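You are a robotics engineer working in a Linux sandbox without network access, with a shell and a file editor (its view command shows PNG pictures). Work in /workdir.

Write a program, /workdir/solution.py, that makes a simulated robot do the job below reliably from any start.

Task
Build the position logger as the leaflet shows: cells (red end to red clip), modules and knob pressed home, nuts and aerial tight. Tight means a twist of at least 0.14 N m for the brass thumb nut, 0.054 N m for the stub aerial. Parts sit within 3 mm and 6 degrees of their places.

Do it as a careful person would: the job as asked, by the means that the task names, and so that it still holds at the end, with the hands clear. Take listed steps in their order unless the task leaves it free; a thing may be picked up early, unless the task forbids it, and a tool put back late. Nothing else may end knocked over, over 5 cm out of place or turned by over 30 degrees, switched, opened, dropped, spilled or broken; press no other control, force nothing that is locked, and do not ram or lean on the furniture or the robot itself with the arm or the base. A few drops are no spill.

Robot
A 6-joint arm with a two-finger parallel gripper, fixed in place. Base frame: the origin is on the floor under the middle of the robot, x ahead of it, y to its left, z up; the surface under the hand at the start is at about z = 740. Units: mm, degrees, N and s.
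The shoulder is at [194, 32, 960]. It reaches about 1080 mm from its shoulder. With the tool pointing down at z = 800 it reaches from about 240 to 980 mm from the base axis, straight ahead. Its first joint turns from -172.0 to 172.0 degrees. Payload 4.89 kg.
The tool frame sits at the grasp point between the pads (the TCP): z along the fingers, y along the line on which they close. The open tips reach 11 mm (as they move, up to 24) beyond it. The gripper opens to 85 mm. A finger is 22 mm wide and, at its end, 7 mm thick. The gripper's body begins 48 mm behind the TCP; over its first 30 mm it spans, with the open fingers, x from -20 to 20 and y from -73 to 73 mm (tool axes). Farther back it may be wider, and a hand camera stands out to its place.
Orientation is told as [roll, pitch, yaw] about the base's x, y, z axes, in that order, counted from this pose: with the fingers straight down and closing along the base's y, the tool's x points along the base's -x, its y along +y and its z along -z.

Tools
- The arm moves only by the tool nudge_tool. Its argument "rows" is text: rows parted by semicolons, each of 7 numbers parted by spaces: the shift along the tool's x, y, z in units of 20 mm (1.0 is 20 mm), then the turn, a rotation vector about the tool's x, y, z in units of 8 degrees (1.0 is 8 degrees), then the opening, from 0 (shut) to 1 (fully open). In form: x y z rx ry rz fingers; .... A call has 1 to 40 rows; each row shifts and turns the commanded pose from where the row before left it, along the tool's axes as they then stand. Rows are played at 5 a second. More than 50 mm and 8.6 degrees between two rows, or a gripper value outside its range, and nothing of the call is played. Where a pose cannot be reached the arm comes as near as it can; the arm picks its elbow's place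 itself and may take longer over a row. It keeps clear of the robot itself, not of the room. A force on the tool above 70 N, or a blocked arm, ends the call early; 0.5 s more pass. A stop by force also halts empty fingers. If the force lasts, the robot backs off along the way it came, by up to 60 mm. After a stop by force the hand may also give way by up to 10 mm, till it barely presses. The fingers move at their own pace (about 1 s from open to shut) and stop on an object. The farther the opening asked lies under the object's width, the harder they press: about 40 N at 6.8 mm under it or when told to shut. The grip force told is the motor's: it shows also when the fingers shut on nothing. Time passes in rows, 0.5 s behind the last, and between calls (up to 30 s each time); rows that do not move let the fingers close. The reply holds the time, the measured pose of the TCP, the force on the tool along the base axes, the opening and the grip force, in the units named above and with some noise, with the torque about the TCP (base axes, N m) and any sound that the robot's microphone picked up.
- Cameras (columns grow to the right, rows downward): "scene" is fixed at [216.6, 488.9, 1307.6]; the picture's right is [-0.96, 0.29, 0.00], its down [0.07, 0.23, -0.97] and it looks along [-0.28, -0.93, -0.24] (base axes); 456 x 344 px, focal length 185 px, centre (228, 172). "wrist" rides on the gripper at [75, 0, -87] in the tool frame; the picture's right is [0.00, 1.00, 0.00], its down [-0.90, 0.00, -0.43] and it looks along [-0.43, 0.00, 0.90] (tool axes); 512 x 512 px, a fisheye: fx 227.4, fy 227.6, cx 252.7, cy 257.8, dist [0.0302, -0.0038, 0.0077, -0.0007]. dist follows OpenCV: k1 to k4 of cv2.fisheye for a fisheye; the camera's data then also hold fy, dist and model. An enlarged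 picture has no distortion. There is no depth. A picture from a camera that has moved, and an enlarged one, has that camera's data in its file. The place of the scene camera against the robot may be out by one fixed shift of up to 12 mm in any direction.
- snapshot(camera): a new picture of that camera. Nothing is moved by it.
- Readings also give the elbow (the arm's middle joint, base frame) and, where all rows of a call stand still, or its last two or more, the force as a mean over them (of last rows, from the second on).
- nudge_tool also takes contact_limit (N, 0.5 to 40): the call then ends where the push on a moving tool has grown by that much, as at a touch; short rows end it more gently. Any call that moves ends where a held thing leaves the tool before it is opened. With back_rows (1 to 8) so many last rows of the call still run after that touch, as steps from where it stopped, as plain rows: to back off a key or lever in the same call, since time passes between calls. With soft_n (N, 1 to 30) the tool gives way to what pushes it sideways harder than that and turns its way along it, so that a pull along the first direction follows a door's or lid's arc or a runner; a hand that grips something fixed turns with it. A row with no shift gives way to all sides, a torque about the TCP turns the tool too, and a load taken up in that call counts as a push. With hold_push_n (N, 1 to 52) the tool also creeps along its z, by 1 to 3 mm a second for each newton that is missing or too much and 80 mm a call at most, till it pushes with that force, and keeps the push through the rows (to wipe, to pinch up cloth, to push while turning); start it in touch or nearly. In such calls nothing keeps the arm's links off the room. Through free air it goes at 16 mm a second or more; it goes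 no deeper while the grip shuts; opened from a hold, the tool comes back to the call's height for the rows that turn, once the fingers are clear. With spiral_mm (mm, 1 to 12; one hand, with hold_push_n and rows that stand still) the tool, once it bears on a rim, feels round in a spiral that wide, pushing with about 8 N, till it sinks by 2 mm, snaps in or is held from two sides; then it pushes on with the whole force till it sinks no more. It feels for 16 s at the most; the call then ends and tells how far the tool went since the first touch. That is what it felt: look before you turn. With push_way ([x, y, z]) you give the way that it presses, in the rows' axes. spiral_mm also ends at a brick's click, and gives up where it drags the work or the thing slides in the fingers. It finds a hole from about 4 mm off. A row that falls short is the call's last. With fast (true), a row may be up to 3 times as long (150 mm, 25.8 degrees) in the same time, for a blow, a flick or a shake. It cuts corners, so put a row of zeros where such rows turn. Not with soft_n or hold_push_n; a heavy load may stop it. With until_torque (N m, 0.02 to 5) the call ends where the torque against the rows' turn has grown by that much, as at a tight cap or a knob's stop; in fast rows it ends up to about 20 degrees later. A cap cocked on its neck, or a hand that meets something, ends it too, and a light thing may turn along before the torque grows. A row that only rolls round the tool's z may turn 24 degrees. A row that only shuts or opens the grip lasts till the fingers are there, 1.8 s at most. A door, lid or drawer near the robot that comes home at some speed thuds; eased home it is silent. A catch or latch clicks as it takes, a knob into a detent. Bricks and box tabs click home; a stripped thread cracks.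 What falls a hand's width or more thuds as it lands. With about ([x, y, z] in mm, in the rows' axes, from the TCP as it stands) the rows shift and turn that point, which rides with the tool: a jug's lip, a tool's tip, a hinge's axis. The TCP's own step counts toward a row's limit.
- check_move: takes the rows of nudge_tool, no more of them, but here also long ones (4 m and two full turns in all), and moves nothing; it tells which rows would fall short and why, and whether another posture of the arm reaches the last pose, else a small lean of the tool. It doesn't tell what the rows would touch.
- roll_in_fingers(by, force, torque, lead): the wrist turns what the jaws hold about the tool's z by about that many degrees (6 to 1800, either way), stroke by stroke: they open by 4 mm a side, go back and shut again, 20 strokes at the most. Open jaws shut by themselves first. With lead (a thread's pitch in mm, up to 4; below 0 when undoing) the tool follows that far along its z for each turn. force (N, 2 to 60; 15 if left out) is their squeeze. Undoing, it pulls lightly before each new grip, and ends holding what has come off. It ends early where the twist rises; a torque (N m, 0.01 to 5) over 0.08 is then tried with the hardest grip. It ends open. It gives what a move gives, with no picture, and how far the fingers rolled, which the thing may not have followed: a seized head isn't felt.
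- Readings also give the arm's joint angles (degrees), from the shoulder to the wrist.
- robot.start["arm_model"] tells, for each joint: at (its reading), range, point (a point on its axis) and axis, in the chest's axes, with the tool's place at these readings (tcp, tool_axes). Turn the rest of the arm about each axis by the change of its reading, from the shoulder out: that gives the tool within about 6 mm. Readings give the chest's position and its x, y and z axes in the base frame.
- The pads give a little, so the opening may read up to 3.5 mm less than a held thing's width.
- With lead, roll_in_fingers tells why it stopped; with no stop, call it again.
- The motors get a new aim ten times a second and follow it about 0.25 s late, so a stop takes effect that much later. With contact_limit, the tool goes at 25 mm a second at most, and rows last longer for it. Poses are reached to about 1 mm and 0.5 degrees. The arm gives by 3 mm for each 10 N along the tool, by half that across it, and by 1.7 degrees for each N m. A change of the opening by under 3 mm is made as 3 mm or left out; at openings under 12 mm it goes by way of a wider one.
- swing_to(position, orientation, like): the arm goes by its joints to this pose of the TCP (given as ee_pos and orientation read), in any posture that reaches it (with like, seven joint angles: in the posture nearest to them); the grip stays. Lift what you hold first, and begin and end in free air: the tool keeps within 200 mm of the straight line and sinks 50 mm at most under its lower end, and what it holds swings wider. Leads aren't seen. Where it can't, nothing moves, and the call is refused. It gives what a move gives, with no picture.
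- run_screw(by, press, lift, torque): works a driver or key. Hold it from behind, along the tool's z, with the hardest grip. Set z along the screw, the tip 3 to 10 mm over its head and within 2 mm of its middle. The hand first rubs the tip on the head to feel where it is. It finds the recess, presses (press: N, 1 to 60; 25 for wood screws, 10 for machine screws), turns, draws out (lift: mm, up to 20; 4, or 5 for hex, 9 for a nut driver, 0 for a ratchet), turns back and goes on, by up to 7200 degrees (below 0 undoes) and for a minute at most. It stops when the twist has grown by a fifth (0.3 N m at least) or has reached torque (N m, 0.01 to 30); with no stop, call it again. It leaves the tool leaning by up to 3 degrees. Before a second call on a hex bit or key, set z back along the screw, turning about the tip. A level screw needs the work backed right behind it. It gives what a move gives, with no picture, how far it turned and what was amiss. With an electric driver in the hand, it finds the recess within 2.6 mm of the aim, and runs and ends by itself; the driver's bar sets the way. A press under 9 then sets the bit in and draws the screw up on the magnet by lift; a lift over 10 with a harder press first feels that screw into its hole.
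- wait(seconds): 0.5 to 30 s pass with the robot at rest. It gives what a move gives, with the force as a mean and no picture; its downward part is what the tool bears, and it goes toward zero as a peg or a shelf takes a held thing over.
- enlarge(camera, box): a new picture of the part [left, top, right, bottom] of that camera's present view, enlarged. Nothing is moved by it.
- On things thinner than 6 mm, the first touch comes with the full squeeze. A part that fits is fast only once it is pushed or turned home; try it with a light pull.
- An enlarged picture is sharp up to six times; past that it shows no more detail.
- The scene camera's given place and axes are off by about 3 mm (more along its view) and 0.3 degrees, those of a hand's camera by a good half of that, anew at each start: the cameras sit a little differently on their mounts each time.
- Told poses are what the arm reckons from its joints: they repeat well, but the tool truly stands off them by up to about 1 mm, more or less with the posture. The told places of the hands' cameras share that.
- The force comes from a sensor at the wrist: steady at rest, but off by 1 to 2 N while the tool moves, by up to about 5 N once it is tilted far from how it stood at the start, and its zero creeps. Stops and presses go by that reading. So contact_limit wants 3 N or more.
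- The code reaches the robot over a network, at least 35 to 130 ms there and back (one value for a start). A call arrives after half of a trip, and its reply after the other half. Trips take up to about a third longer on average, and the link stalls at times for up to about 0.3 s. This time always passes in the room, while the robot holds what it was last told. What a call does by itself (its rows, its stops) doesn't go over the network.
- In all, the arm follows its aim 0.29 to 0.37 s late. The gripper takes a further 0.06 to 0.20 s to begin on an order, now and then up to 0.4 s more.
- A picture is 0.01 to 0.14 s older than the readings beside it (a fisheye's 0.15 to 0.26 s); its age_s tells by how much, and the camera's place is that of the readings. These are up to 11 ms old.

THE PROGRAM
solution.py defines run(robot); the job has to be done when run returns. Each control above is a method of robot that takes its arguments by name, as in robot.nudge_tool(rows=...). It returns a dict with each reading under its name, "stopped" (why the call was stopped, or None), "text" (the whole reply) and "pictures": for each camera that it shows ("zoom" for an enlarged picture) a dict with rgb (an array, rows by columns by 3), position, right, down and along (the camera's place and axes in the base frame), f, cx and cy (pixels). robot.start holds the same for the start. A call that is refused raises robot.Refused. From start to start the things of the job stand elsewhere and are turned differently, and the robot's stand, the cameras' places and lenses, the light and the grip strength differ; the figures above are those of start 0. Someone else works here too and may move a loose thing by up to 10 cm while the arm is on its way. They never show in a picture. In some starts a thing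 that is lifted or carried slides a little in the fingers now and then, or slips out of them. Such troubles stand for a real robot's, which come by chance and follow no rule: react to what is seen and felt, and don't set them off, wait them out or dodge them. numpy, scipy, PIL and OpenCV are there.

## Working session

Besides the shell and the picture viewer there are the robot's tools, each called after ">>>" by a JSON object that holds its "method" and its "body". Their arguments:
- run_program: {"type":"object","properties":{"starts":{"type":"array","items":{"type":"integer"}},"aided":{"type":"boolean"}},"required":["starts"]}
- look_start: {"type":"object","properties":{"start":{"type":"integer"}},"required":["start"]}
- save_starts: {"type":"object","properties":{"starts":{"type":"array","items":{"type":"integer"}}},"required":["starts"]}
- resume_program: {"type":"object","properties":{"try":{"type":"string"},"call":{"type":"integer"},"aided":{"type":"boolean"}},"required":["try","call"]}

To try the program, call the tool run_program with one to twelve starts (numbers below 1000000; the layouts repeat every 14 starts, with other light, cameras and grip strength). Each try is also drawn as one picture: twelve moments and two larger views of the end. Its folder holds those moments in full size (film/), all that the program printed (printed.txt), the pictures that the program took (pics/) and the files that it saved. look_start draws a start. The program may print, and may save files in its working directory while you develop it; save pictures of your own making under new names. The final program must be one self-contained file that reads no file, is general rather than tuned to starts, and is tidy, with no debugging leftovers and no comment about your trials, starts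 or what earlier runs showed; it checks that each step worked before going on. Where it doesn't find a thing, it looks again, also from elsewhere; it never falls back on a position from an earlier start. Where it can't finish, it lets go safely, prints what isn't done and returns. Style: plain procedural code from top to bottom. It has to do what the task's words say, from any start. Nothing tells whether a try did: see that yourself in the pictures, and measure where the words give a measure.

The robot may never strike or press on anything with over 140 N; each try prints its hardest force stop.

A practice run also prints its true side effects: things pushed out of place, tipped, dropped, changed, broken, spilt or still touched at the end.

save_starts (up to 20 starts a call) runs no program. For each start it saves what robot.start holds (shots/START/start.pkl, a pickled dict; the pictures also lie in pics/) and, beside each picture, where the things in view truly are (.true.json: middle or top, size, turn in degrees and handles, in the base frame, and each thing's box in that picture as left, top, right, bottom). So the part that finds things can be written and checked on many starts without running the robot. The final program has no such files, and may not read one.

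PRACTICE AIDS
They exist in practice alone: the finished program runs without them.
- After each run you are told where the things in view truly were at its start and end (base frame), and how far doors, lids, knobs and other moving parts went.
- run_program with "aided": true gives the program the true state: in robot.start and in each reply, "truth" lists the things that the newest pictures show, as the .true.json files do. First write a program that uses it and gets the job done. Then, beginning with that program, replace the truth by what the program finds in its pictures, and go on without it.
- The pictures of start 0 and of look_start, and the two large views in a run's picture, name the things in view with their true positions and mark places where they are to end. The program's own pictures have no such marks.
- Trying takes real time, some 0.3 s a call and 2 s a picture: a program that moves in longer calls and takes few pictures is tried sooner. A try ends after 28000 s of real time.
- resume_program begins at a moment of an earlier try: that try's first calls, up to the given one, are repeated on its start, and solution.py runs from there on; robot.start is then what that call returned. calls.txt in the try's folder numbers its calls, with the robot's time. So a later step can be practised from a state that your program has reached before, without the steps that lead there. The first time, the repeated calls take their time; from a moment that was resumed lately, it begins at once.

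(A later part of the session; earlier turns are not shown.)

View /workdir/v/all_scene.png

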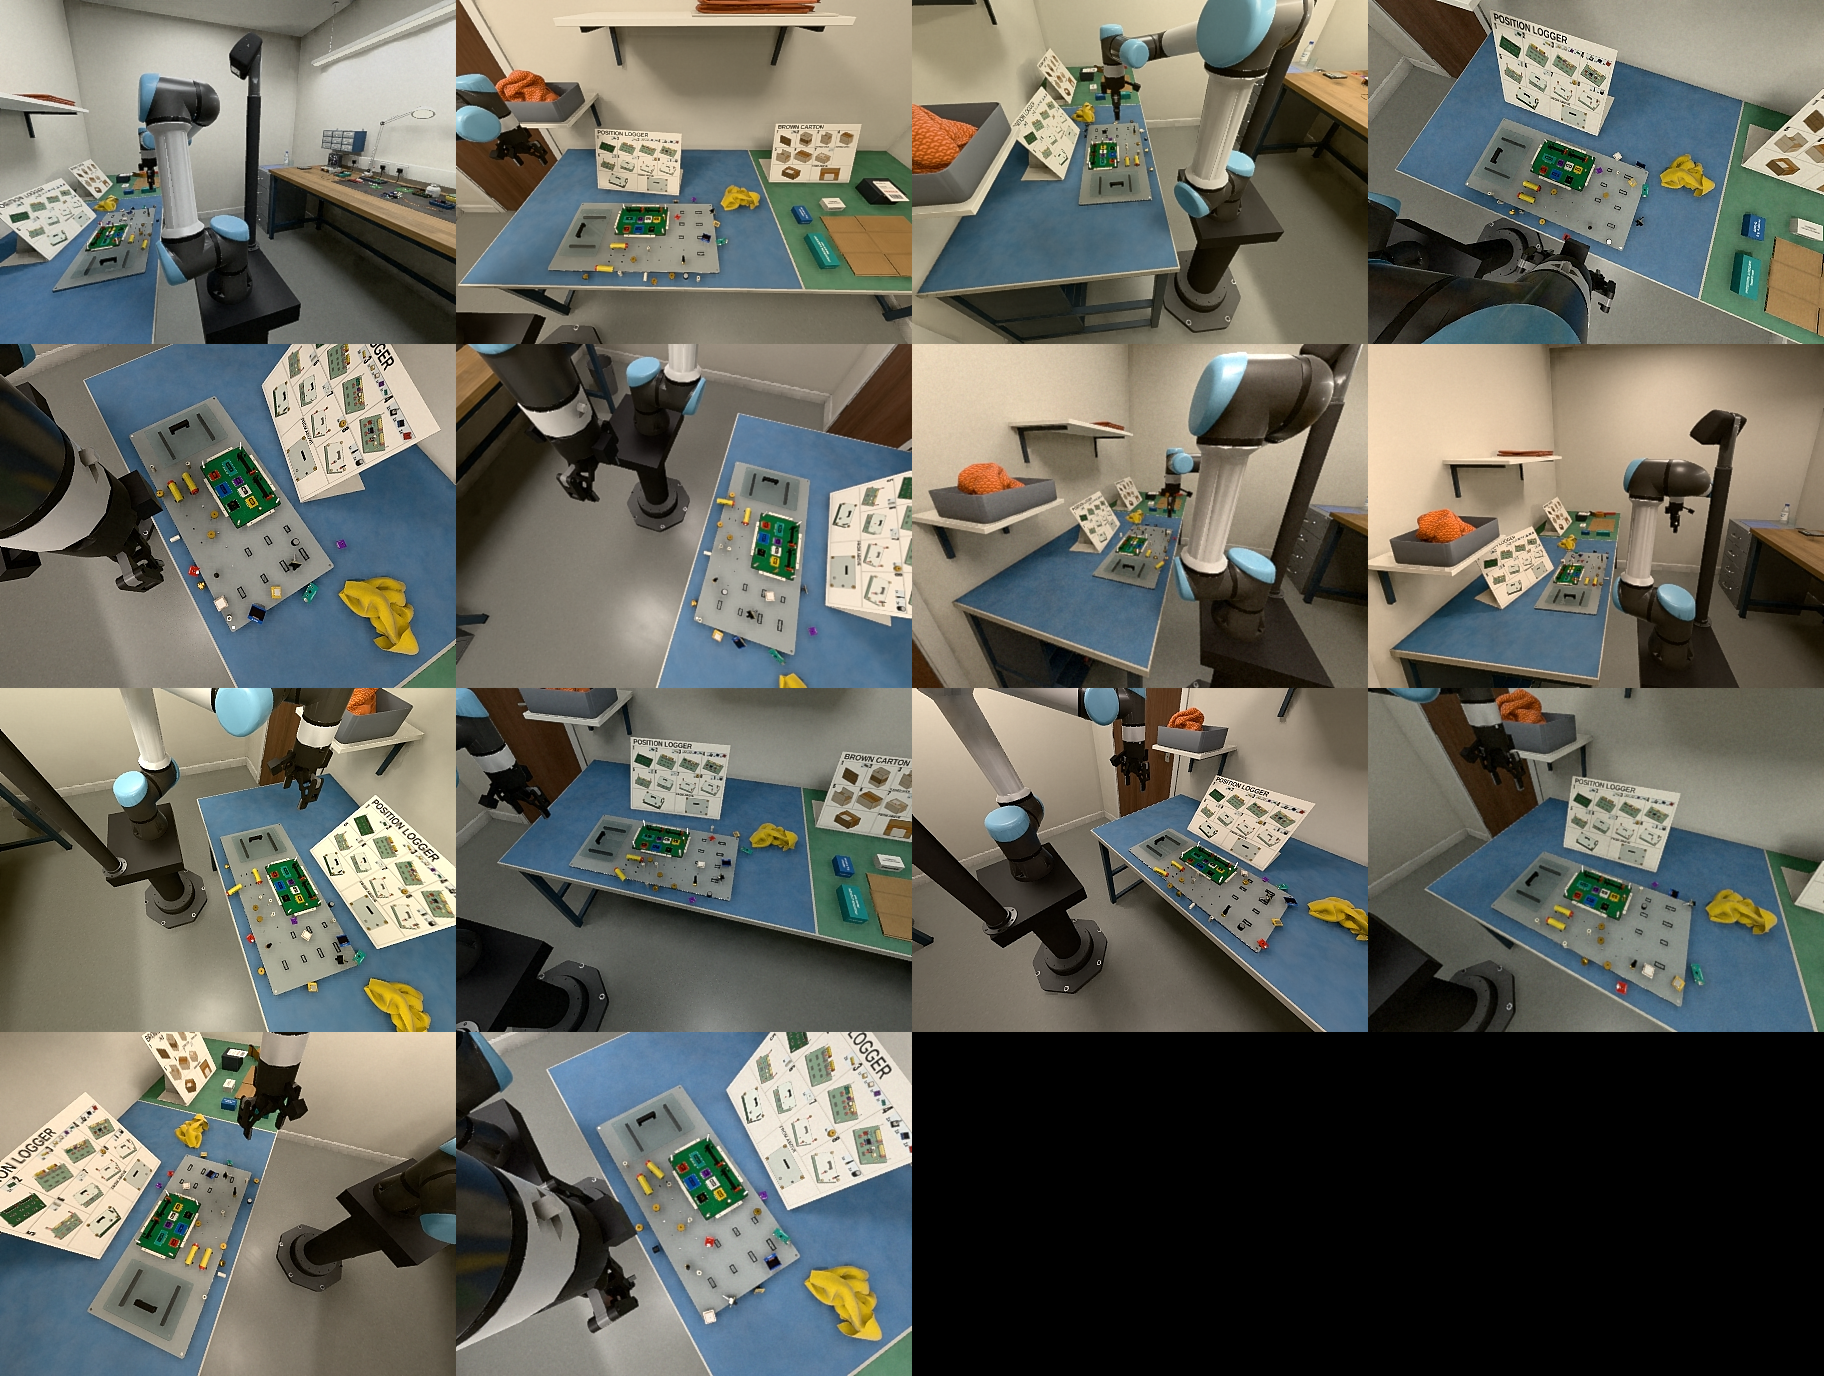

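View /workdir/v/all_wrist.png

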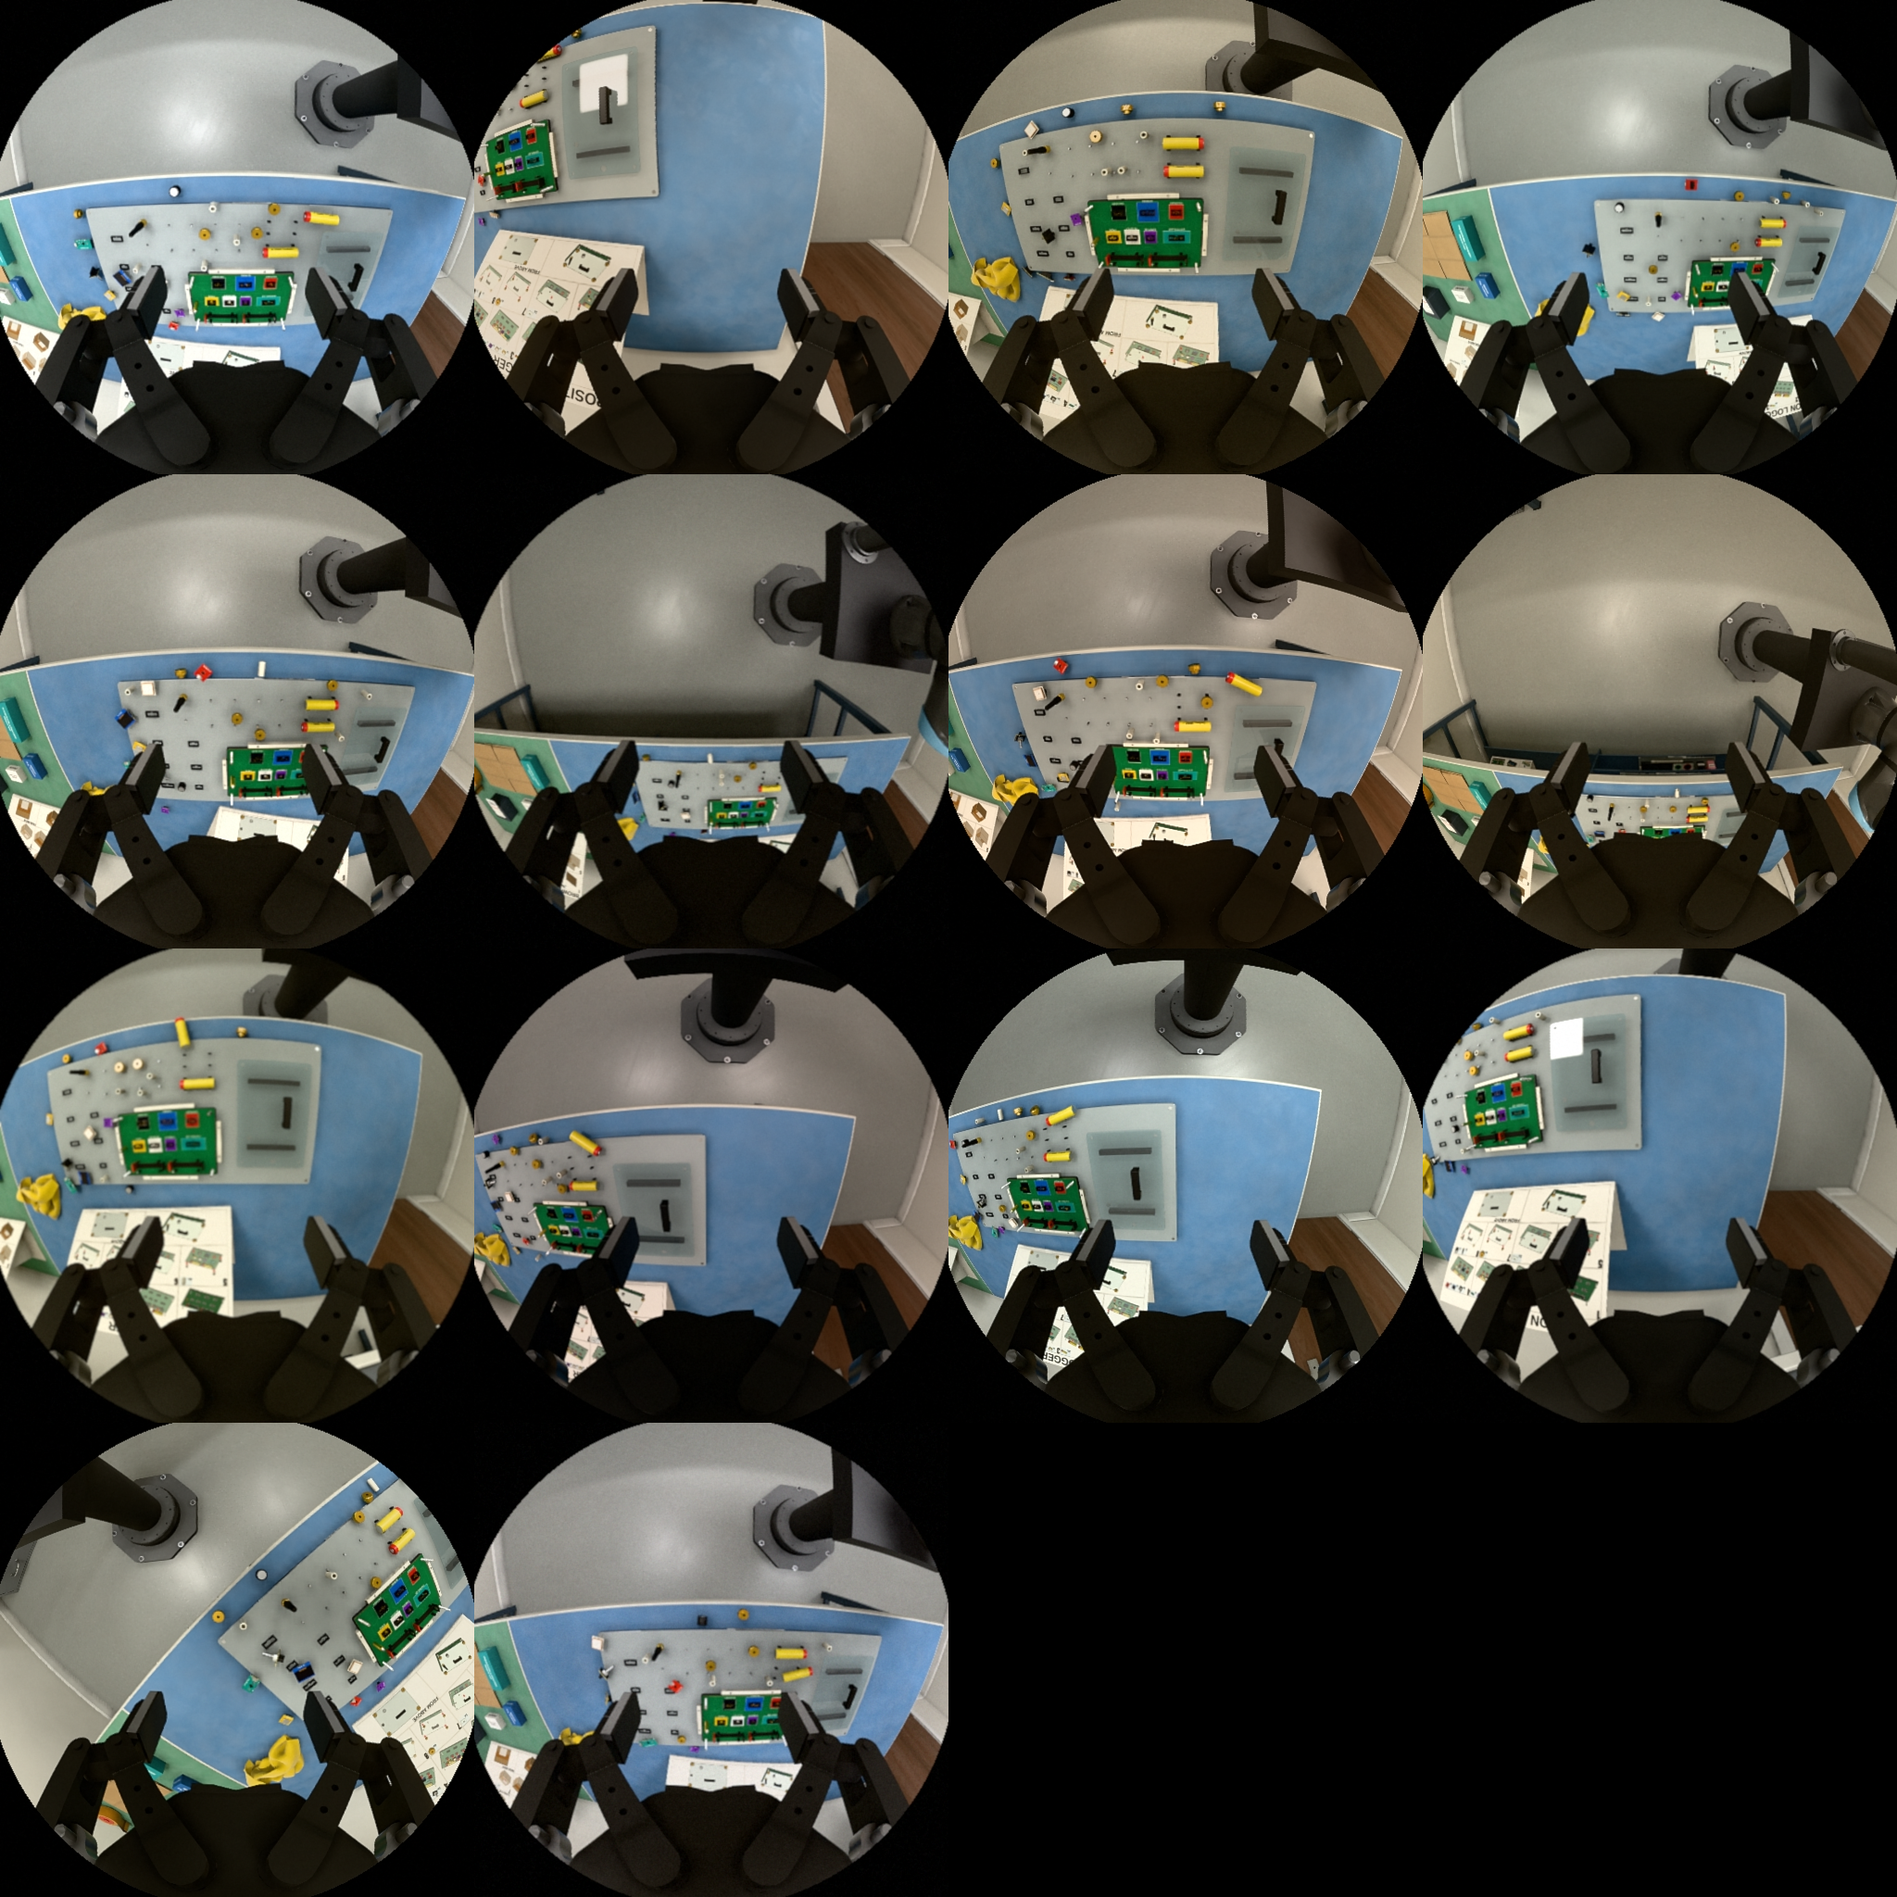

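```bash
cd /workdir; cat > lib0.py <<'E'
import numpy as np, cv2, pickle, json, time
from scipy.spatial.transform import Rotation as Rot
R0=np.diag([-1.,1,-1])
def Rof(o): return Rot.from_euler('xyz',o,degrees=True).as_matrix()@R0
class A: pass
S=A()
def init(robot):
    S.robot=robot; S.r=robot.start; S.p=np.array(S.r['ee_pos'],float); S.R=Rof(S.r['orientation']); S.g=min(1,S.r['finger_gap']/85)
def rows_to(p0,R0_,p,R,g,step=45,ang=8):
    rv=Rot.from_matrix(R0_.T@R).as_rotvec()
    n=max(1,int(np.ceil(max(np.linalg.norm(p-p0)/step,np.degrees(np.linalg.norm(rv))/ang))))
    out=[];Rc=R0_.copy()
    for i in range(n):
        d=Rc.T@((p-p0)/n)/20; r=np.degrees(rv)/n/8
        out.append(list(d)+list(r)+[g]); Rc=Rc@Rot.from_rotvec(rv/n).as_matrix()
    return out
def txt(rows): return '; '.join(' '.join('%.5f'%v for v in r) for r in rows)
def move(p,R=None,g=None,step=45,ang=8,**kw):
    p=np.array(p,float); R=S.R if R is None else R; g=S.g if g is None else g
    rows=rows_to(S.p,S.R,p,R,g,step,ang)
    for i in range(0,len(rows),40):
        S.r=S.robot.nudge_tool(rows=txt(rows[i:i+40]),**kw)
    S.p,S.R,S.g=p,R,g
    print('cmd',p.round(1),'got',S.r['ee_pos'],S.r['orientation'],S.r['stopped'])
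    return S.r
E
cat lib0.py > solution.py; cat >> solution.py <<'E'
def run(robot):
    init(robot)
    print(robot.start.keys())
    print(robot.start.get('truth'))
    pics={}
    r=move([400,-390,1050],Rof([0,0,0]))
    print(r['text']); print(r.keys(), r['pictures'].keys())
    r=move([520,-390,1020],Rof([0,-35,0]))
    print(r['text'])
    r=robot.snapshot(camera='wrist'); pics['a']=r['pictures']['wrist']
    print(r['text'])
    r=robot.enlarge(camera='wrist',box=[128,100,384,356]); pics['b']=r['pictures']['zoom']
    print(r['text'],{k:(v if k!='rgb' else v.shape) for k,v in pics['b'].items()})
    r=move([520,-390,1020],Rof([0,-15,180*0]))
    r=move([520,-390,900],Rof([0,20,0]))
    r=robot.snapshot(camera='wrist'); pics['c']=r['pictures']['wrist']
    r=robot.enlarge(camera='wrist',box=[128,100,384,356]); pics['d']=r['pictures']['zoom']
    r=robot.enlarge(camera='scene',box=[130,120,240,200]); pics['e']=r['pictures']['zoom']
    print(r['text'],{k:(v if k!='rgb' else v.shape) for k,v in pics['e'].items()})
    print(r.get('truth'))
    pickle.dump(pics,open('pics.pkl','wb'))
E
```

```text
(no output)
```

>>> {"method": "run_program", "body": {"starts": [1], "aided": true}}

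```text
start 1: the program ran to its end; ended at 9 s after 9 calls; force stops 0; side effects: none; picture: runs/003_start1/film.png
truly, at the start (base frame, mm): white pillar middle [287.0, -417.0, 752.0], turned 9.0 degrees; white pillar middle [279.0, -507.0, 745.0], turned -88.0 degrees; white pillar middle [370.0, -507.0, 762.0], turned -54.0 degrees; clear cover middle [445.0, -245.0, 774.0], turned 0.0 degrees; yellow lithium cell middle [384.0, -390.0, 759.0], turned -90.0 degrees; yellow lithium cell middle [300.0, -359.0, 759.0], turned 86.0 degrees; controller module middle [409.0, -791.0, 748.0], turned 105.0 degrees; compass module middle [622.0, -685.0, 747.0], turned 168.0 degrees; receiver module middle [603.0, -598.0, 753.0], turned -64.0 degrees; charger module middle [514.0, -611.0, 757.0], turned -124.0 degrees; screen module middle [419.0, -729.0, 757.0], turned -111.0 degrees; encoder module middle [545.0, -774.0, 754.0], turned -107.0 degrees; brass thumb nut middle [266.0, -539.0, 747.0], turned -45.0 degrees; brass thumb nut middle [276.0, -298.0, 750.0], turned -89.0 degrees; brass thumb nut middle [332.0, -456.0, 757.0], turned -79.0 degrees; brass thumb nut middle [282.0, -600.0, 747.0], turned 33.0 degrees
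truly, at the end (base frame, mm): white pillar middle [287.0, -417.0, 752.0], turned 9.0 degrees; white pillar middle [279.0, -507.0, 745.0], turned -88.0 degrees; white pillar middle [370.0, -507.0, 762.0], turned -54.0 degrees; white pillar middle [273.0, -692.0, 752.0], turned 109.0 degrees; clear cover middle [445.0, -245.0, 774.0], turned 0.0 degrees; yellow lithium cell middle [384.0, -390.0, 759.0], turned -90.0 degrees; yellow lithium cell middle [300.0, -359.0, 759.0], turned 86.0 degrees; controller module middle [409.0, -791.0, 748.0], turned 105.0 degrees; compass module middle [622.0, -685.0, 747.0], turned 168.0 degrees; receiver module middle [603.0, -598.0, 753.0], turned -64.0 degrees; radio module middle [489.0, -779.0, 747.0], turned 61.0 degrees; charger module middle [514.0, -611.0, 757.0], turned -124.0 degrees; screen module middle [419.0, -729.0, 757.0], turned -111.0 degrees; encoder module middle [545.0, -774.0, 754.0], turned -107.0 degrees; brass thumb nut middle [266.0, -539.0, 747.0], turned -45.0 degrees; brass thumb nut middle [276.0, -298.0, 750.0], turned -89.0 degrees
 ]), 'down': array([-0.6873, -0.0087, -0.7263]), 'along': array([ 0.7262,  0.0092, -0.6874]), 'f': 761.0, 'cx': 406.3, 'cy': 221.7, 'age_s': 0.108, 'rgb': (344, 456, 3)}
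[{'name': 'white pillar', 'centre': [287.0, -417.0, 752.0], 'size': [10.0, 10.0, 24.0], 'yaw': 9.0, 'tilt': 0, 'foot_top_z': [740.0, 764.0]}, {'name': 'white pillar', 'centre': [279.0, -507.0, 745.0], 'size': [10.0, 10.0, 24.0], 'yaw': -88.0, 'tilt': 90, 'foot_top_z': [740.0, 750.0]}, {'name': 'white pillar', 'centre': [370.0, -507.0, 762.0], 'size': [10.0, 10.0, 24.0], 'yaw': -54.0, 'tilt': 0, 'foot_top_z': [750.0, 774.0]}, {'name': 'white pillar', 'centre': [273.0, -692.0, 752.0], 'size': [10.0, 10.0, 24.0], 'yaw': 109.0, 'tilt': 0, 'foot_top_z': [740.0, 764.0]}, {'name': 'clear cover', 'centre': [445.0, -245.0, 774.0], 'size': [210.0, 140.0, 25.0], 'yaw': 0.0, 'tilt': 0, 'foot_top_z': [762.0, 787.0]}, {'name': 'yellow lithium cell', 'centre': [384.0, -390.0, 759.0], 'size': [65.0, 18.0, 18.0], 'yaw': -90.0, 'tilt': 5, 'foot_top_z': [749.0, 769.0]}, {'name': 'yellow lithium cell', 'centre': [300.0, -359.0, 759.0], 'size': [65.0, 18.0, 18.0], 'yaw': 86.0, 'tilt': 11, 'foot_top_z': [748.0, 770.0]}, {'name': 'controller module', 'centre': [409.0, -791.0, 748.0], 'size': [47.0, 22.0, 15.0], 'yaw': 105.0, 'tilt': 0, 'foot_top_z': [740.0, 755.0]}, {'name': 'compass module', 'centre': [622.0, -685.0, 747.0], 'size': [20.0, 22.0, 13.0], 'yaw': 168.0, 'tilt': 0, 'foot_top_z': [740.0, 753.0]}, {'name': 'receiver module', 'centre': [603.0, -598.0, 753.0], 'size': [26.0, 26.0, 16.0], 'yaw': -64.0, 'tilt': 51, 'foot_top_z': [733.0, 772.0]}, {'name': 'radio module', 'centre': [489.0, -779.0, 747.0], 'size': [26.0, 22.0, 15.0], 'yaw': 61.0, 'tilt': 0, 'foot_top_z': [740.0, 755.0]}, {'name': 'charger module', 'centre': [514.0, -611.0, 757.0], 'size': [22.0, 24.0, 15.0], 'yaw': -124.0, 'tilt': 0, 'foot_top_z': [750.0, 765.0]}, {'name': 'screen module', 'centre': [419.0, -729.0, 757.0],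 'size': [35.0, 33.0, 14.0], 'yaw': -111.0, 'tilt': 0, 'foot_top_z': [750.0, 764.0]}, {'name': 'encoder module', 'centre': [545.0, -774.0, 754.0], 'size': [24.0, 26.0, 39.0], 'yaw': -107.0, 'tilt': 131, 'foot_top_z': [732.0, 776.0]}, {'name': 'brass thumb nut', 'centre': [266.0, -539.0, 747.0], 'size': [19.0, 19.0, 14.0], 'yaw': -45.0, 'tilt': 180, 'foot_top_z': [740.0, 754.0]}, {'name': 'brass thumb nut', 'centre': [276.0, -298.0, 750.0], 'size': [19.0, 19.0, 14.0], 'yaw': -89.0, 'tilt': 90, 'foot_top_z': [736.0, 763.0]}]
```

```bash
cd /workdir; ls -R runs/003_start1; cat runs/003_start1/calls.txt; cut -c1-600 runs/003_start1/printed.txt
```

```text
runs/003_start1:
calls.txt
film
film.png
pics
pics.pkl
printed.txt
solution.py

runs/003_start1/film:
00_0s.png
01_0s.png
02_0s.png
03_5s.png
04_5s.png
05_5s.png
06_5s.png
07_5s.png
08_5s.png
09_9s.png
10_9s.png
11_9s.png

runs/003_start1/pics:
000_scene.json
000_scene.png
000_wrist.json
000_wrist.png
003_wrist.json
003_wrist.png
005_zoom.json
005_zoom.png
008_wrist.json
008_wrist.png
009_zoom.json
009_zoom.png
010_zoom.json
010_zoom.png
1 3.3 s nudge_tool
2 5.0 s nudge_tool
3 5.0 s snapshot
4 5.1 s enlarge
5 7.2 s nudge_tool
6 8.9 s nudge_tool
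7 9.0 s snapshot
8 9.1 s enlarge
9 9.2 s enlarge
dict_keys(['stopped', 'text', 'time', 'ee_pos', 'orientation', 'ft_force', 'ft_torque', 'finger_gap', 'gripper_force', 'joint angles', 'elbow', 'chest position', 'chest axes', 'truth', 'pictures', 'arm_model'])
[{'name': 'white pillar', 'centre': [287.0, -417.0, 752.0], 'size': [10.0, 10.0, 24.0], 'yaw': 9.0, 'tilt': 0, 'foot_top_z': [740.0, 764.0]}, {'name': 'white pillar', 'centre': [279.0, -507.0, 745.0], 'size': [10.0, 10.0, 24.0], 'yaw': -88.0, 'tilt': 90, 'foot_top_z': [740.0, 750.0]}, {'name': 'white pillar', 'centre': [370.0, -507.0, 762.0], 'size': [10.0, 10.0, 24.0], 'yaw': -54.0, 'tilt': 0, 'foot_top_z': [750.0, 774.0]}, {'name': 'clear cover', 'centre': [445.0, -245.0, 774.0], 'size': [210.0, 140.0, 25.0], 'yaw': 0.0, 'tilt': 0, 'foot_top_z': [762.0, 787.0]}, {'name': 'yellow lithium cell
cmd [ 400. -390. 1050.] got [400.3, -390.1, 1049.6] [-0.1, 0.1, 0.0] None
time: 3.3
ee_pos: [400.3, -390.1, 1049.6]
orientation: [-0.1, 0.1, 0.0]
ft_force: [-0.4, 0.1, 0.1]
ft_torque: [-0.01, -0.05, -0.01]
finger_gap: 85.3
gripper_force: 0.0
joint angles: [-63.9, 2.6, 0.0, 101.1, 103.7, 90.1, -63.9]
elbow: [74.9, -13.9, 1385.0]
joints allow a turn about the tool's z of: [230.0, -110.0]
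chest position: [-0.0, -0.1, 960.0]
chest axes: [[1.0, 0.0, 0.0], [0.0, 1.0, 0.0], [0.0, 0.0, 1.0]]
dict_keys(['stopped', 'text', 'time', 'ee_pos', 'orientation', 'ft_force', 'ft_torque', 'finger_gap', 'gripper_force', 'joint angles', 'elbow', "joints allow a turn about the tool's z of", 'chest position', 'chest axes', 'truth', 'pictures']) dict_keys([])
cmd [ 520. -390. 1020.] got [520.6, -389.4, 1019.6] [0.0, -34.7, 0.1] None
time: 5.0
ee_pos: [520.6, -389.4, 1019.6]
orientation: [0.0, -34.7, 0.1]
ft_force: [0.2, 0.7, -1.0]
ft_torque: [-0.11, -0.06, -0.04]
finger_gap: 85.3
gripper_force: 0.1
joint angles: [-65.7, 6.6, 0.0, 112.5, 134.9, 58.7, -61.4]
elbow: [87.1, -42.1, 1382.0]
joints allow a turn about the tool's z of: [230.0, -110.0]
chest position: [-0.0, -0.1, 960.0]
chest axes: [[1.0, 0.0, 0.0], [0.0, 1.0, 0.0], [0.0, 0.0, 1.0]]
taken
1.50 times; it has an f, cx and cy of its own {'position': array([ 409.2, -388.9, 1047.6]), 'right': array([-0.0024,  1.    ,  0.0011]), 'down': array([4.957e-01, 2.000e-04, 8.685e-01]), 'along': array([ 0.8685,  0.0026, -0.4957]), 'f': 341.1, 'cx': 247.4, 'cy': 326.8, 'age_s': 0.182, 'rgb': (512, 512, 3)}
cmd [ 520. -390. 1020.] got [520.7, -390.4, 1019.1] [-0.1, -15.1, 0.1] None
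cmd [ 520. -390.  900.] got [520.3, -389.8, 899.6] [-0.1, 20.1, 0.0] None
4.14 times; it has an f, cx and cy of its own {'position': array([  58.7, -649.9, 1457.6]), 'right': array([ 0.0127, -0.9999,  0.    ]), 'down': array([-0.6873, -0.0087, -0.7263]), 'along': array([ 0.7262,  0.0092, -0.6874]), 'f': 761.0, 'cx': 406.3, 'cy': 221.7, 'age_s': 0.108, 'rgb': (344, 456, 3)}
[{'name': 'white pillar', 'centre': [287.0, -417.0, 752.0], 'size': [10.0, 10.0, 24.0], 'yaw': 9.0, 'tilt': 0, 'foot_top_z': [740.0, 764.0]}, {'name': 'white pillar', 'centre': [279.0, -507.0, 745.0], 'size': [10.0, 10.0, 24.0], 'yaw': -88.0, 'tilt': 90, 'foot_top_z': [740.0, 750.0]}, {'name': 'white pillar', 'centre': [370.0, -507.0, 762.0], 'size': [10.0, 10.0, 24.0], 'yaw': -54.0, 'tilt': 0, 'foot_top_z': [750.0, 774.0]}, {'name': 'white pillar', 'centre': [273.0, -692.0, 752.0], 'size': [10.0, 10.0, 24.0], 'yaw': 109.0, 'tilt': 0, 'foot_top_z': [740.0, 764.0]}, {'name': 'clear cover', 'cen
```

View /workdir/runs/003_start1/film.png

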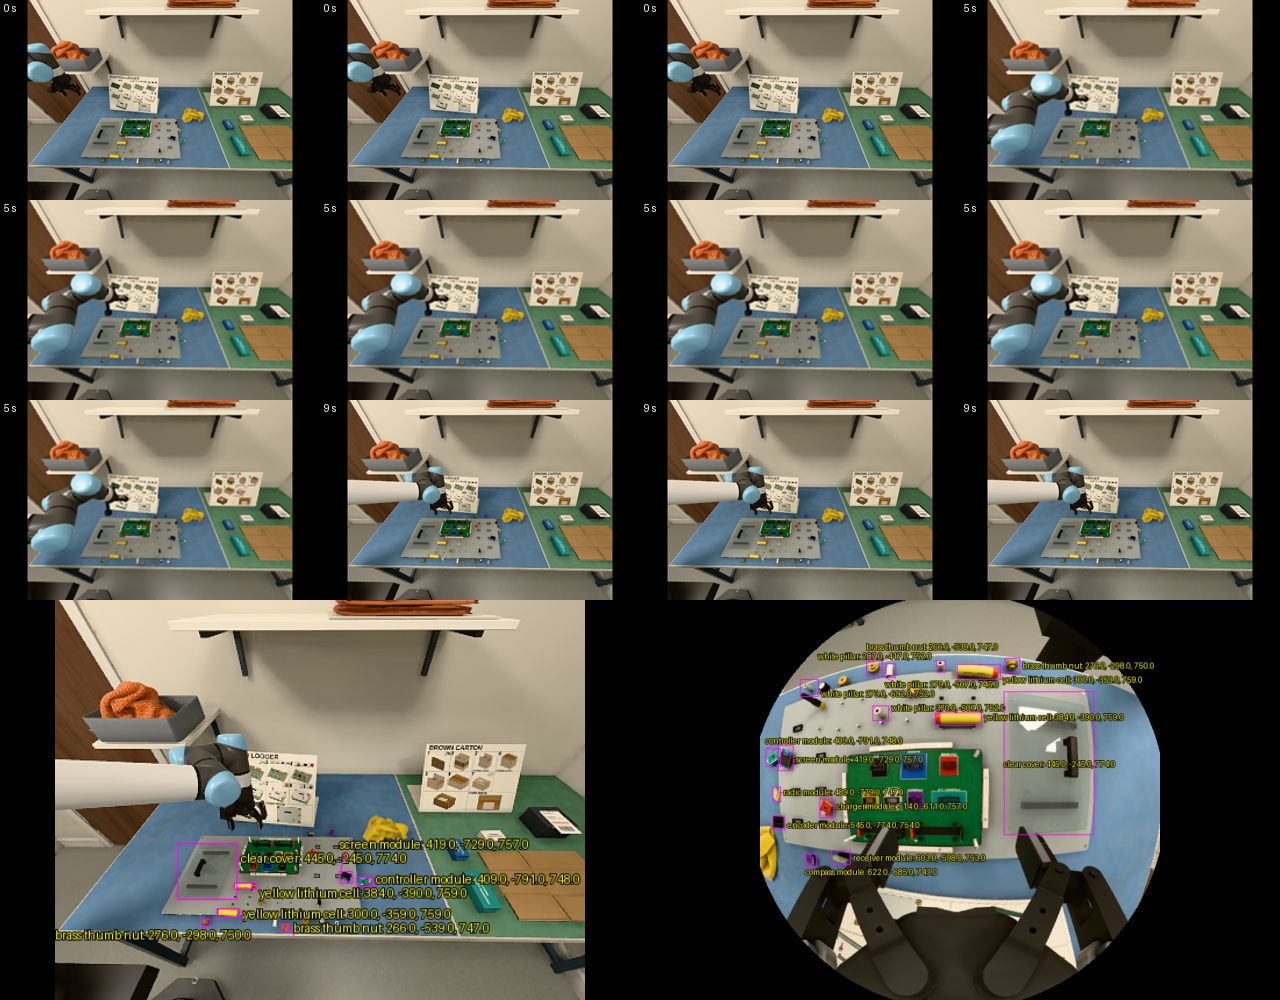

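```bash
cd /workdir; cat > mont.py <<'E'
import sys,cv2,numpy as np
def mont(files,out,cols=2,scale=1.0,rot=False):
    ims=[cv2.imread(f) if isinstance(f,str) else f for f in files]
    h=max(i.shape[0] for i in ims);w=max(i.shape[1] for i in ims)
    o=[]
    for f,i in zip(files,ims):
        if rot: i=i[::-1,::-1]
        c=np.zeros((h,w,3),np.uint8);c[:i.shape[0],:i.shape[1]]=i
        if isinstance(f,str): cv2.putText(c,f.split('/')[-1],(3,12),0,0.4,(0,255,255),1)
        o.append(c)
    while len(o)%cols:o.append(np.zeros((h,w,3),np.uint8))
    M=np.vstack([np.hstack(o[k:k+cols]) for k in range(0,len(o),cols)])
    if scale!=1: M=cv2.resize(M,None,fx=scale,fy=scale,interpolation=cv2.INTER_CUBIC if scale>1 else cv2.INTER_AREA)
    cv2.imwrite(out,M)
if __name__=='__main__':
    mont(sys.argv[4:],sys.argv[1],int(sys.argv[2]),abs(float(sys.argv[3])),float(sys.argv[3])<0)
E
python3 mont.py v/a.png 2 -1.5 runs/003_start1/pics/00[3589]*.png
```

```text
(no output)
```

View /workdir/v/a.png

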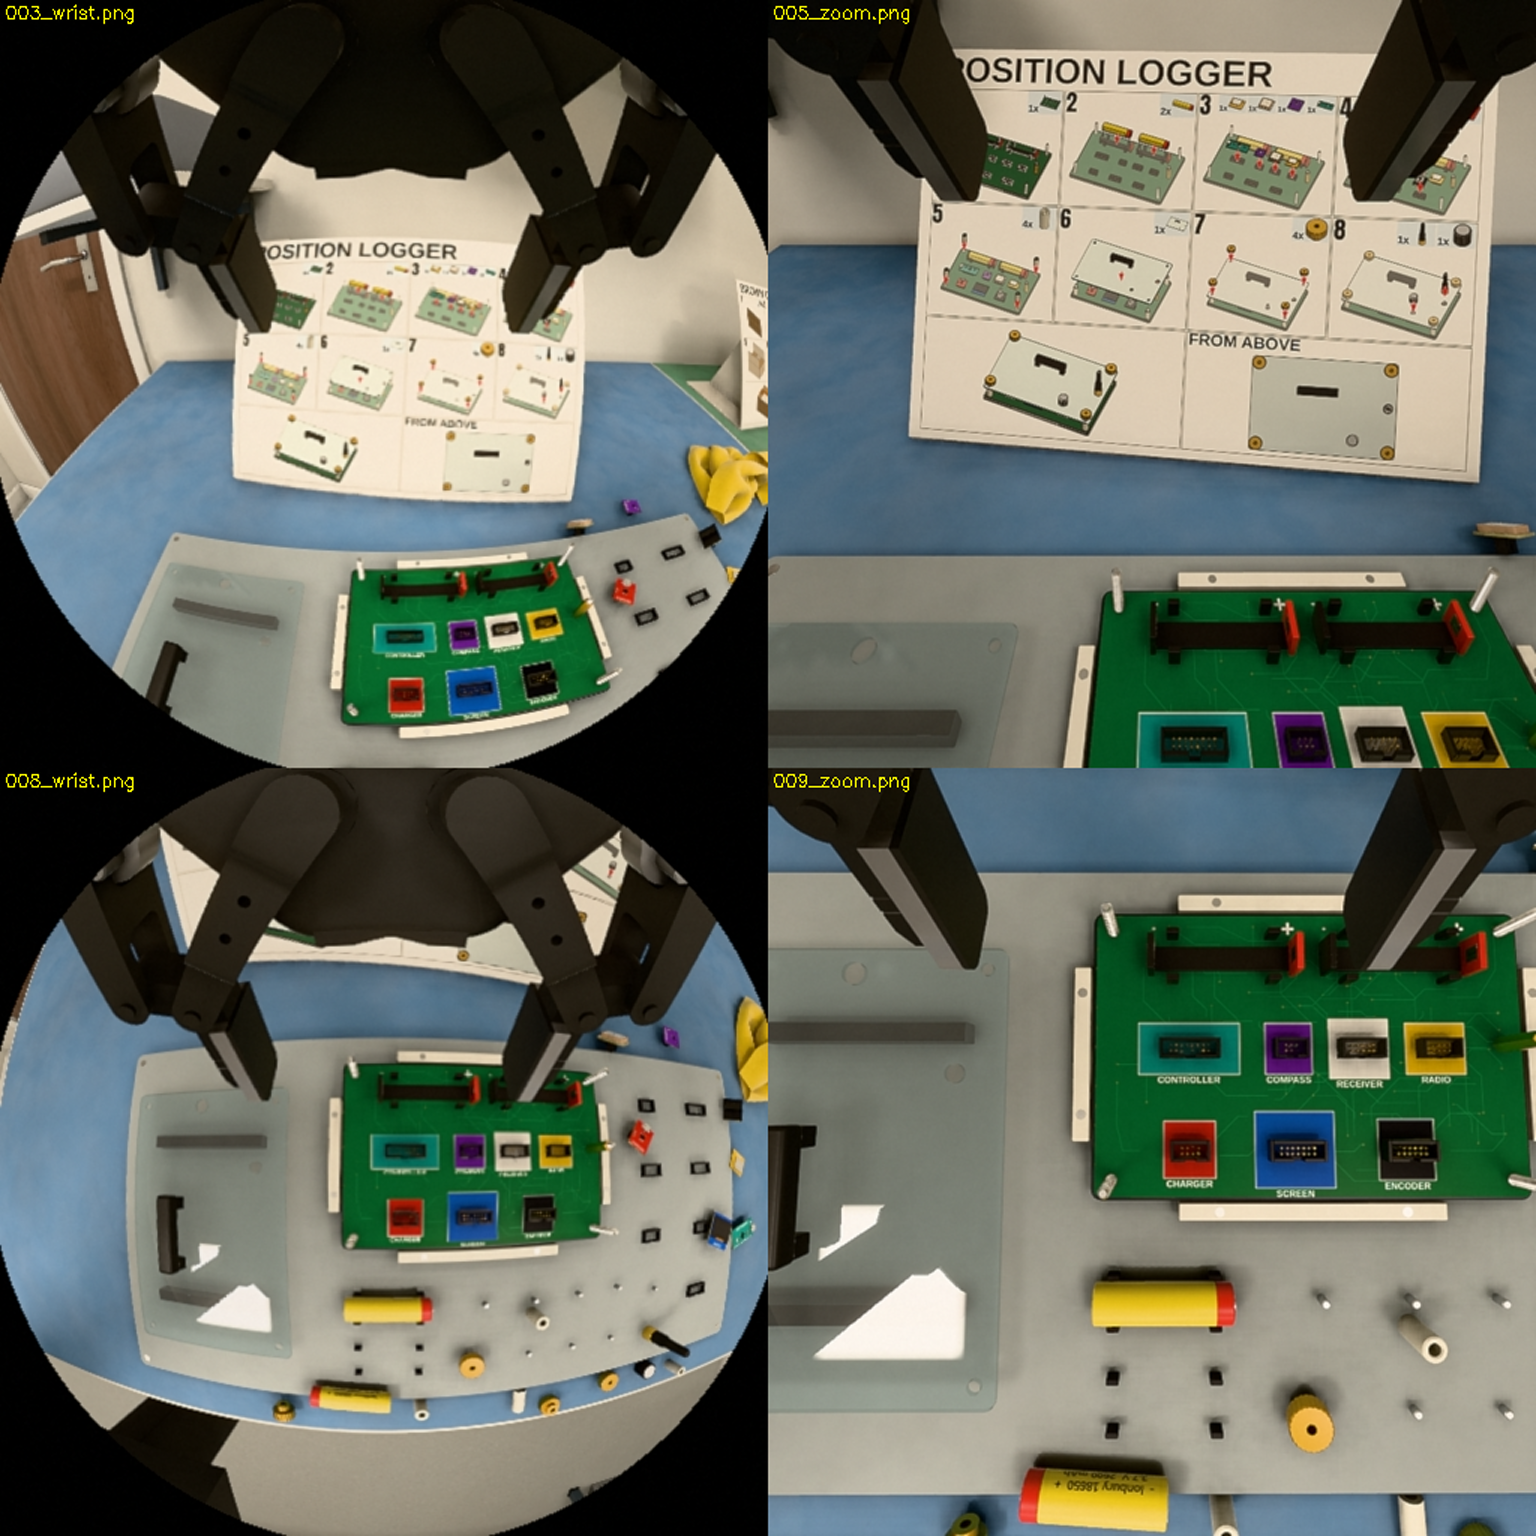

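```bash
cd /workdir; cat >> lib0.py <<'E'
def project(c,P):
    P=np.atleast_2d(P)-c['position']
    x,y,z=P@c['right'],P@c['down'],P@c['along']
    if 'dist' in c:
        r=np.hypot(x,y)+1e-9; th=np.arctan2(r,z); k=c['dist']
        td=th*(1+k[0]*th**2+k[1]*th**4+k[2]*th**6+k[3]*th**8)
        return np.stack([c['cx']+c['f']*td*x/r,c['cy']+c['fy']*td*y/r],1)
    return np.stack([c['cx']+c['f']*x/z,c['cy']+c['f']*y/z],1)
CAMP=np.array([75.,0,-87]); CAMA=np.array([-0.43,0,0.903])
def viewpose(target,dist,az,el):
    """camera looks at target from dist; az: heading of view (deg), el: degrees off straight down"""
    R=Rot.from_euler('z',az,degrees=True).as_matrix()@Rof([0,25.5-el,0])
    cam=np.array(target,float)-R@CAMA*dist
    return cam-R@CAMP,R
def zoom(px,half):
    b=[int(round(px[0]-half)),int(round(px[1]-half)),int(round(px[0]+half)),int(round(px[1]+half))]
    r=S.robot.enlarge(camera='wrist',box=b)
    print(r['text'], b, [(t['name'],t['centre']) for t in r.get('truth',[])])
    return r
E
cat lib0.py > solution.py; cat >> solution.py <<'E'
def run(robot):
    init(robot)
    r=move([400,-390,1050],Rof([0,0,0]))
    r=move([560,-470,1020],Rof([0,-35,0]))
    r=robot.snapshot(camera='wrist')
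    for b in ([160,280,260,380],[250,280,350,380],[160,200,260,300],[250,200,350,300]):
        r=robot.enlarge(camera='wrist',box=b); print(r['text'])
    r=move([560,-470,1020],Rof([0,-50,0]))
    r=robot.snapshot(camera='wrist')
    for b in ([160,220,260,320],[250,220,350,320]):
        r=robot.enlarge(camera='wrist',box=b); print(r['text'])
    move(*viewpose([520,-480,760],260,0,0))
    r=robot.snapshot(camera='wrist'); c=r['pictures']['wrist']
    print(r['truth'])
    for P in [[520,-480,760],[470,-420,760],[470,-540,760],[560,-420,760],[560,-540,760],[514,-611,757],[384,-390,759],[370,-507,762],[332,-456,757]]:
        r=zoom(project(c,P)[0],43); print(r['truth'])
    move(*viewpose([480,-720,750],260,0,0))
    r=robot.snapshot(camera='wrist'); c=r['pictures']['wrist']
    print(r['truth'])
    for P in [[409,-791,748],[622,-685,747],[603,-598,753],[489,-779,747],[419,-729,757],[545,-774,754],[327,-640,779],[273,-692,752]]:
        r=zoom(project(c,P)[0],30); print(r['truth'])
E
```

```text
(no output)
```

>>> {"method": "run_program", "body": {"starts": [1], "aided": true}}

```text
start 1: the program ran to its end; ended at 13 s after 32 calls; force stops 0; side effects: none; picture: runs/004_start1/film.png
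truly, at the start (base frame, mm): white pillar middle [287.0, -417.0, 752.0], turned 9.0 degrees; white pillar middle [279.0, -507.0, 745.0], turned -88.0 degrees; white pillar middle [370.0, -507.0, 762.0], turned -54.0 degrees; clear cover middle [445.0, -245.0, 774.0], turned 0.0 degrees; yellow lithium cell middle [384.0, -390.0, 759.0], turned -90.0 degrees; yellow lithium cell middle [300.0, -359.0, 759.0], turned 86.0 degrees; controller module middle [409.0, -791.0, 748.0], turned 105.0 degrees; compass module middle [622.0, -685.0, 747.0], turned 168.0 degrees; receiver module middle [603.0, -598.0, 753.0], turned -64.0 degrees; charger module middle [514.0, -611.0, 757.0], turned -124.0 degrees; screen module middle [419.0, -729.0, 757.0], turned -111.0 degrees; encoder module middle [545.0, -774.0, 754.0], turned -107.0 degrees; brass thumb nut middle [266.0, -539.0, 747.0], turned -45.0 degrees; brass thumb nut middle [276.0, -298.0, 750.0], turned -89.0 degrees; brass thumb nut middle [332.0, -456.0, 757.0], turned -79.0 degrees; brass thumb nut middle [282.0, -600.0, 747.0], turned 33.0 degrees
truly, at the end (base frame, mm): white pillar middle [287.0, -417.0, 752.0], turned 9.0 degrees; white pillar middle [279.0, -507.0, 745.0], turned -88.0 degrees; white pillar middle [370.0, -507.0, 762.0], turned -54.0 degrees; white pillar middle [273.0, -692.0, 752.0], turned 109.0 degrees; clear cover middle [445.0, -245.0, 774.0], turned 0.0 degrees; yellow lithium cell middle [384.0, -390.0, 759.0], turned -90.0 degrees; yellow lithium cell middle [300.0, -359.0, 759.0], turned 86.0 degrees; controller module middle [409.0, -791.0, 748.0], turned 105.0 degrees; compass module middle [622.0, -685.0, 747.0], turned 168.0 degrees; receiver module middle [603.0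, -598.0, 753.0], turned -64.0 degrees; radio module middle [489.0, -779.0, 747.0], turned 61.0 degrees; charger module middle [514.0, -611.0, 757.0], turned -124.0 degrees; screen module middle [419.0, -729.0, 757.0], turned -111.0 degrees; encoder module middle [545.0, -774.0, 754.0], turned -107.0 degrees; brass thumb nut middle [266.0, -539.0, 747.0], turned -45.0 degrees; brass thumb nut middle [276.0, -298.0, 750.0], turned -89.0 degrees
n module', [419.0, -729.0, 757.0]), ('encoder module', [545.0, -774.0, 754.0]), ('brass thumb nut', [266.0, -539.0, 747.0]), ('brass thumb nut', [276.0, -298.0, 750.0])]
[{'name': 'white pillar', 'centre': [287.0, -417.0, 752.0], 'size': [10.0, 10.0, 24.0], 'yaw': 9.0, 'tilt': 0, 'foot_top_z': [740.0, 764.0]}, {'name': 'white pillar', 'centre': [279.0, -507.0, 745.0], 'size': [10.0, 10.0, 24.0], 'yaw': -88.0, 'tilt': 90, 'foot_top_z': [740.0, 750.0]}, {'name': 'white pillar', 'centre': [370.0, -507.0, 762.0], 'size': [10.0, 10.0, 24.0], 'yaw': -54.0, 'tilt': 0, 'foot_top_z': [750.0, 774.0]}, {'name': 'white pillar', 'centre': [273.0, -692.0, 752.0], 'size': [10.0, 10.0, 24.0], 'yaw': 109.0, 'tilt': 0, 'foot_top_z': [740.0, 764.0]}, {'name': 'clear cover', 'centre': [445.0, -245.0, 774.0], 'size': [210.0, 140.0, 25.0], 'yaw': 0.0, 'tilt': 0, 'foot_top_z': [762.0, 787.0]}, {'name': 'yellow lithium cell', 'centre': [384.0, -390.0, 759.0], 'size': [65.0, 18.0, 18.0], 'yaw': -90.0, 'tilt': 5, 'foot_top_z': [749.0, 769.0]}, {'name': 'yellow lithium cell', 'centre': [300.0, -359.0, 759.0], 'size': [65.0, 18.0, 18.0], 'yaw': 86.0, 'tilt': 11, 'foot_top_z': [748.0, 770.0]}, {'name': 'controller module', 'centre': [409.0, -791.0, 748.0], 'size': [47.0, 22.0, 15.0], 'yaw': 105.0, 'tilt': 0, 'foot_top_z': [740.0, 755.0]}, {'name': 'compass module',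 'centre': [622.0, -685.0, 747.0], 'size': [20.0, 22.0, 13.0], 'yaw': 168.0, 'tilt': 0, 'foot_top_z': [740.0, 753.0]}, {'name': 'receiver module', 'centre': [603.0, -598.0, 753.0], 'size': [26.0, 26.0, 16.0], 'yaw': -64.0, 'tilt': 51, 'foot_top_z': [733.0, 772.0]}, {'name': 'radio module', 'centre': [489.0, -779.0, 747.0], 'size': [26.0, 22.0, 15.0], 'yaw': 61.0, 'tilt': 0, 'foot_top_z': [740.0, 755.0]}, {'name': 'charger module', 'centre': [514.0, -611.0, 757.0], 'size': [22.0, 24.0, 15.0], 'yaw': -124.0, 'tilt': 0, 'foot_top_z': [750.0, 765.0]}, {'name': 'screen module', 'centre': [419.0, -729.0, 757.0], 'size': [35.0, 33.0, 14.0], 'yaw': -111.0, 'tilt': 0, 'foot_top_z': [750.0, 764.0]}, {'name': 'encoder module', 'centre': [545.0, -774.0, 754.0], 'size': [24.0, 26.0, 39.0], 'yaw': -107.0, 'tilt': 131, 'foot_top_z': [732.0, 776.0]}, {'name': 'brass thumb nut', 'centre': [266.0, -539.0, 747.0], 'size': [19.0, 19.0, 14.0], 'yaw': -45.0, 'tilt': 180, 'foot_top_z': [740.0, 754.0]}, {'name': 'brass thumb nut', 'centre': [276.0, -298.0, 750.0], 'size': [19.0, 19.0, 14.0], 'yaw': -89.0, 'tilt': 90, 'foot_top_z': [736.0, 763.0]}]
```

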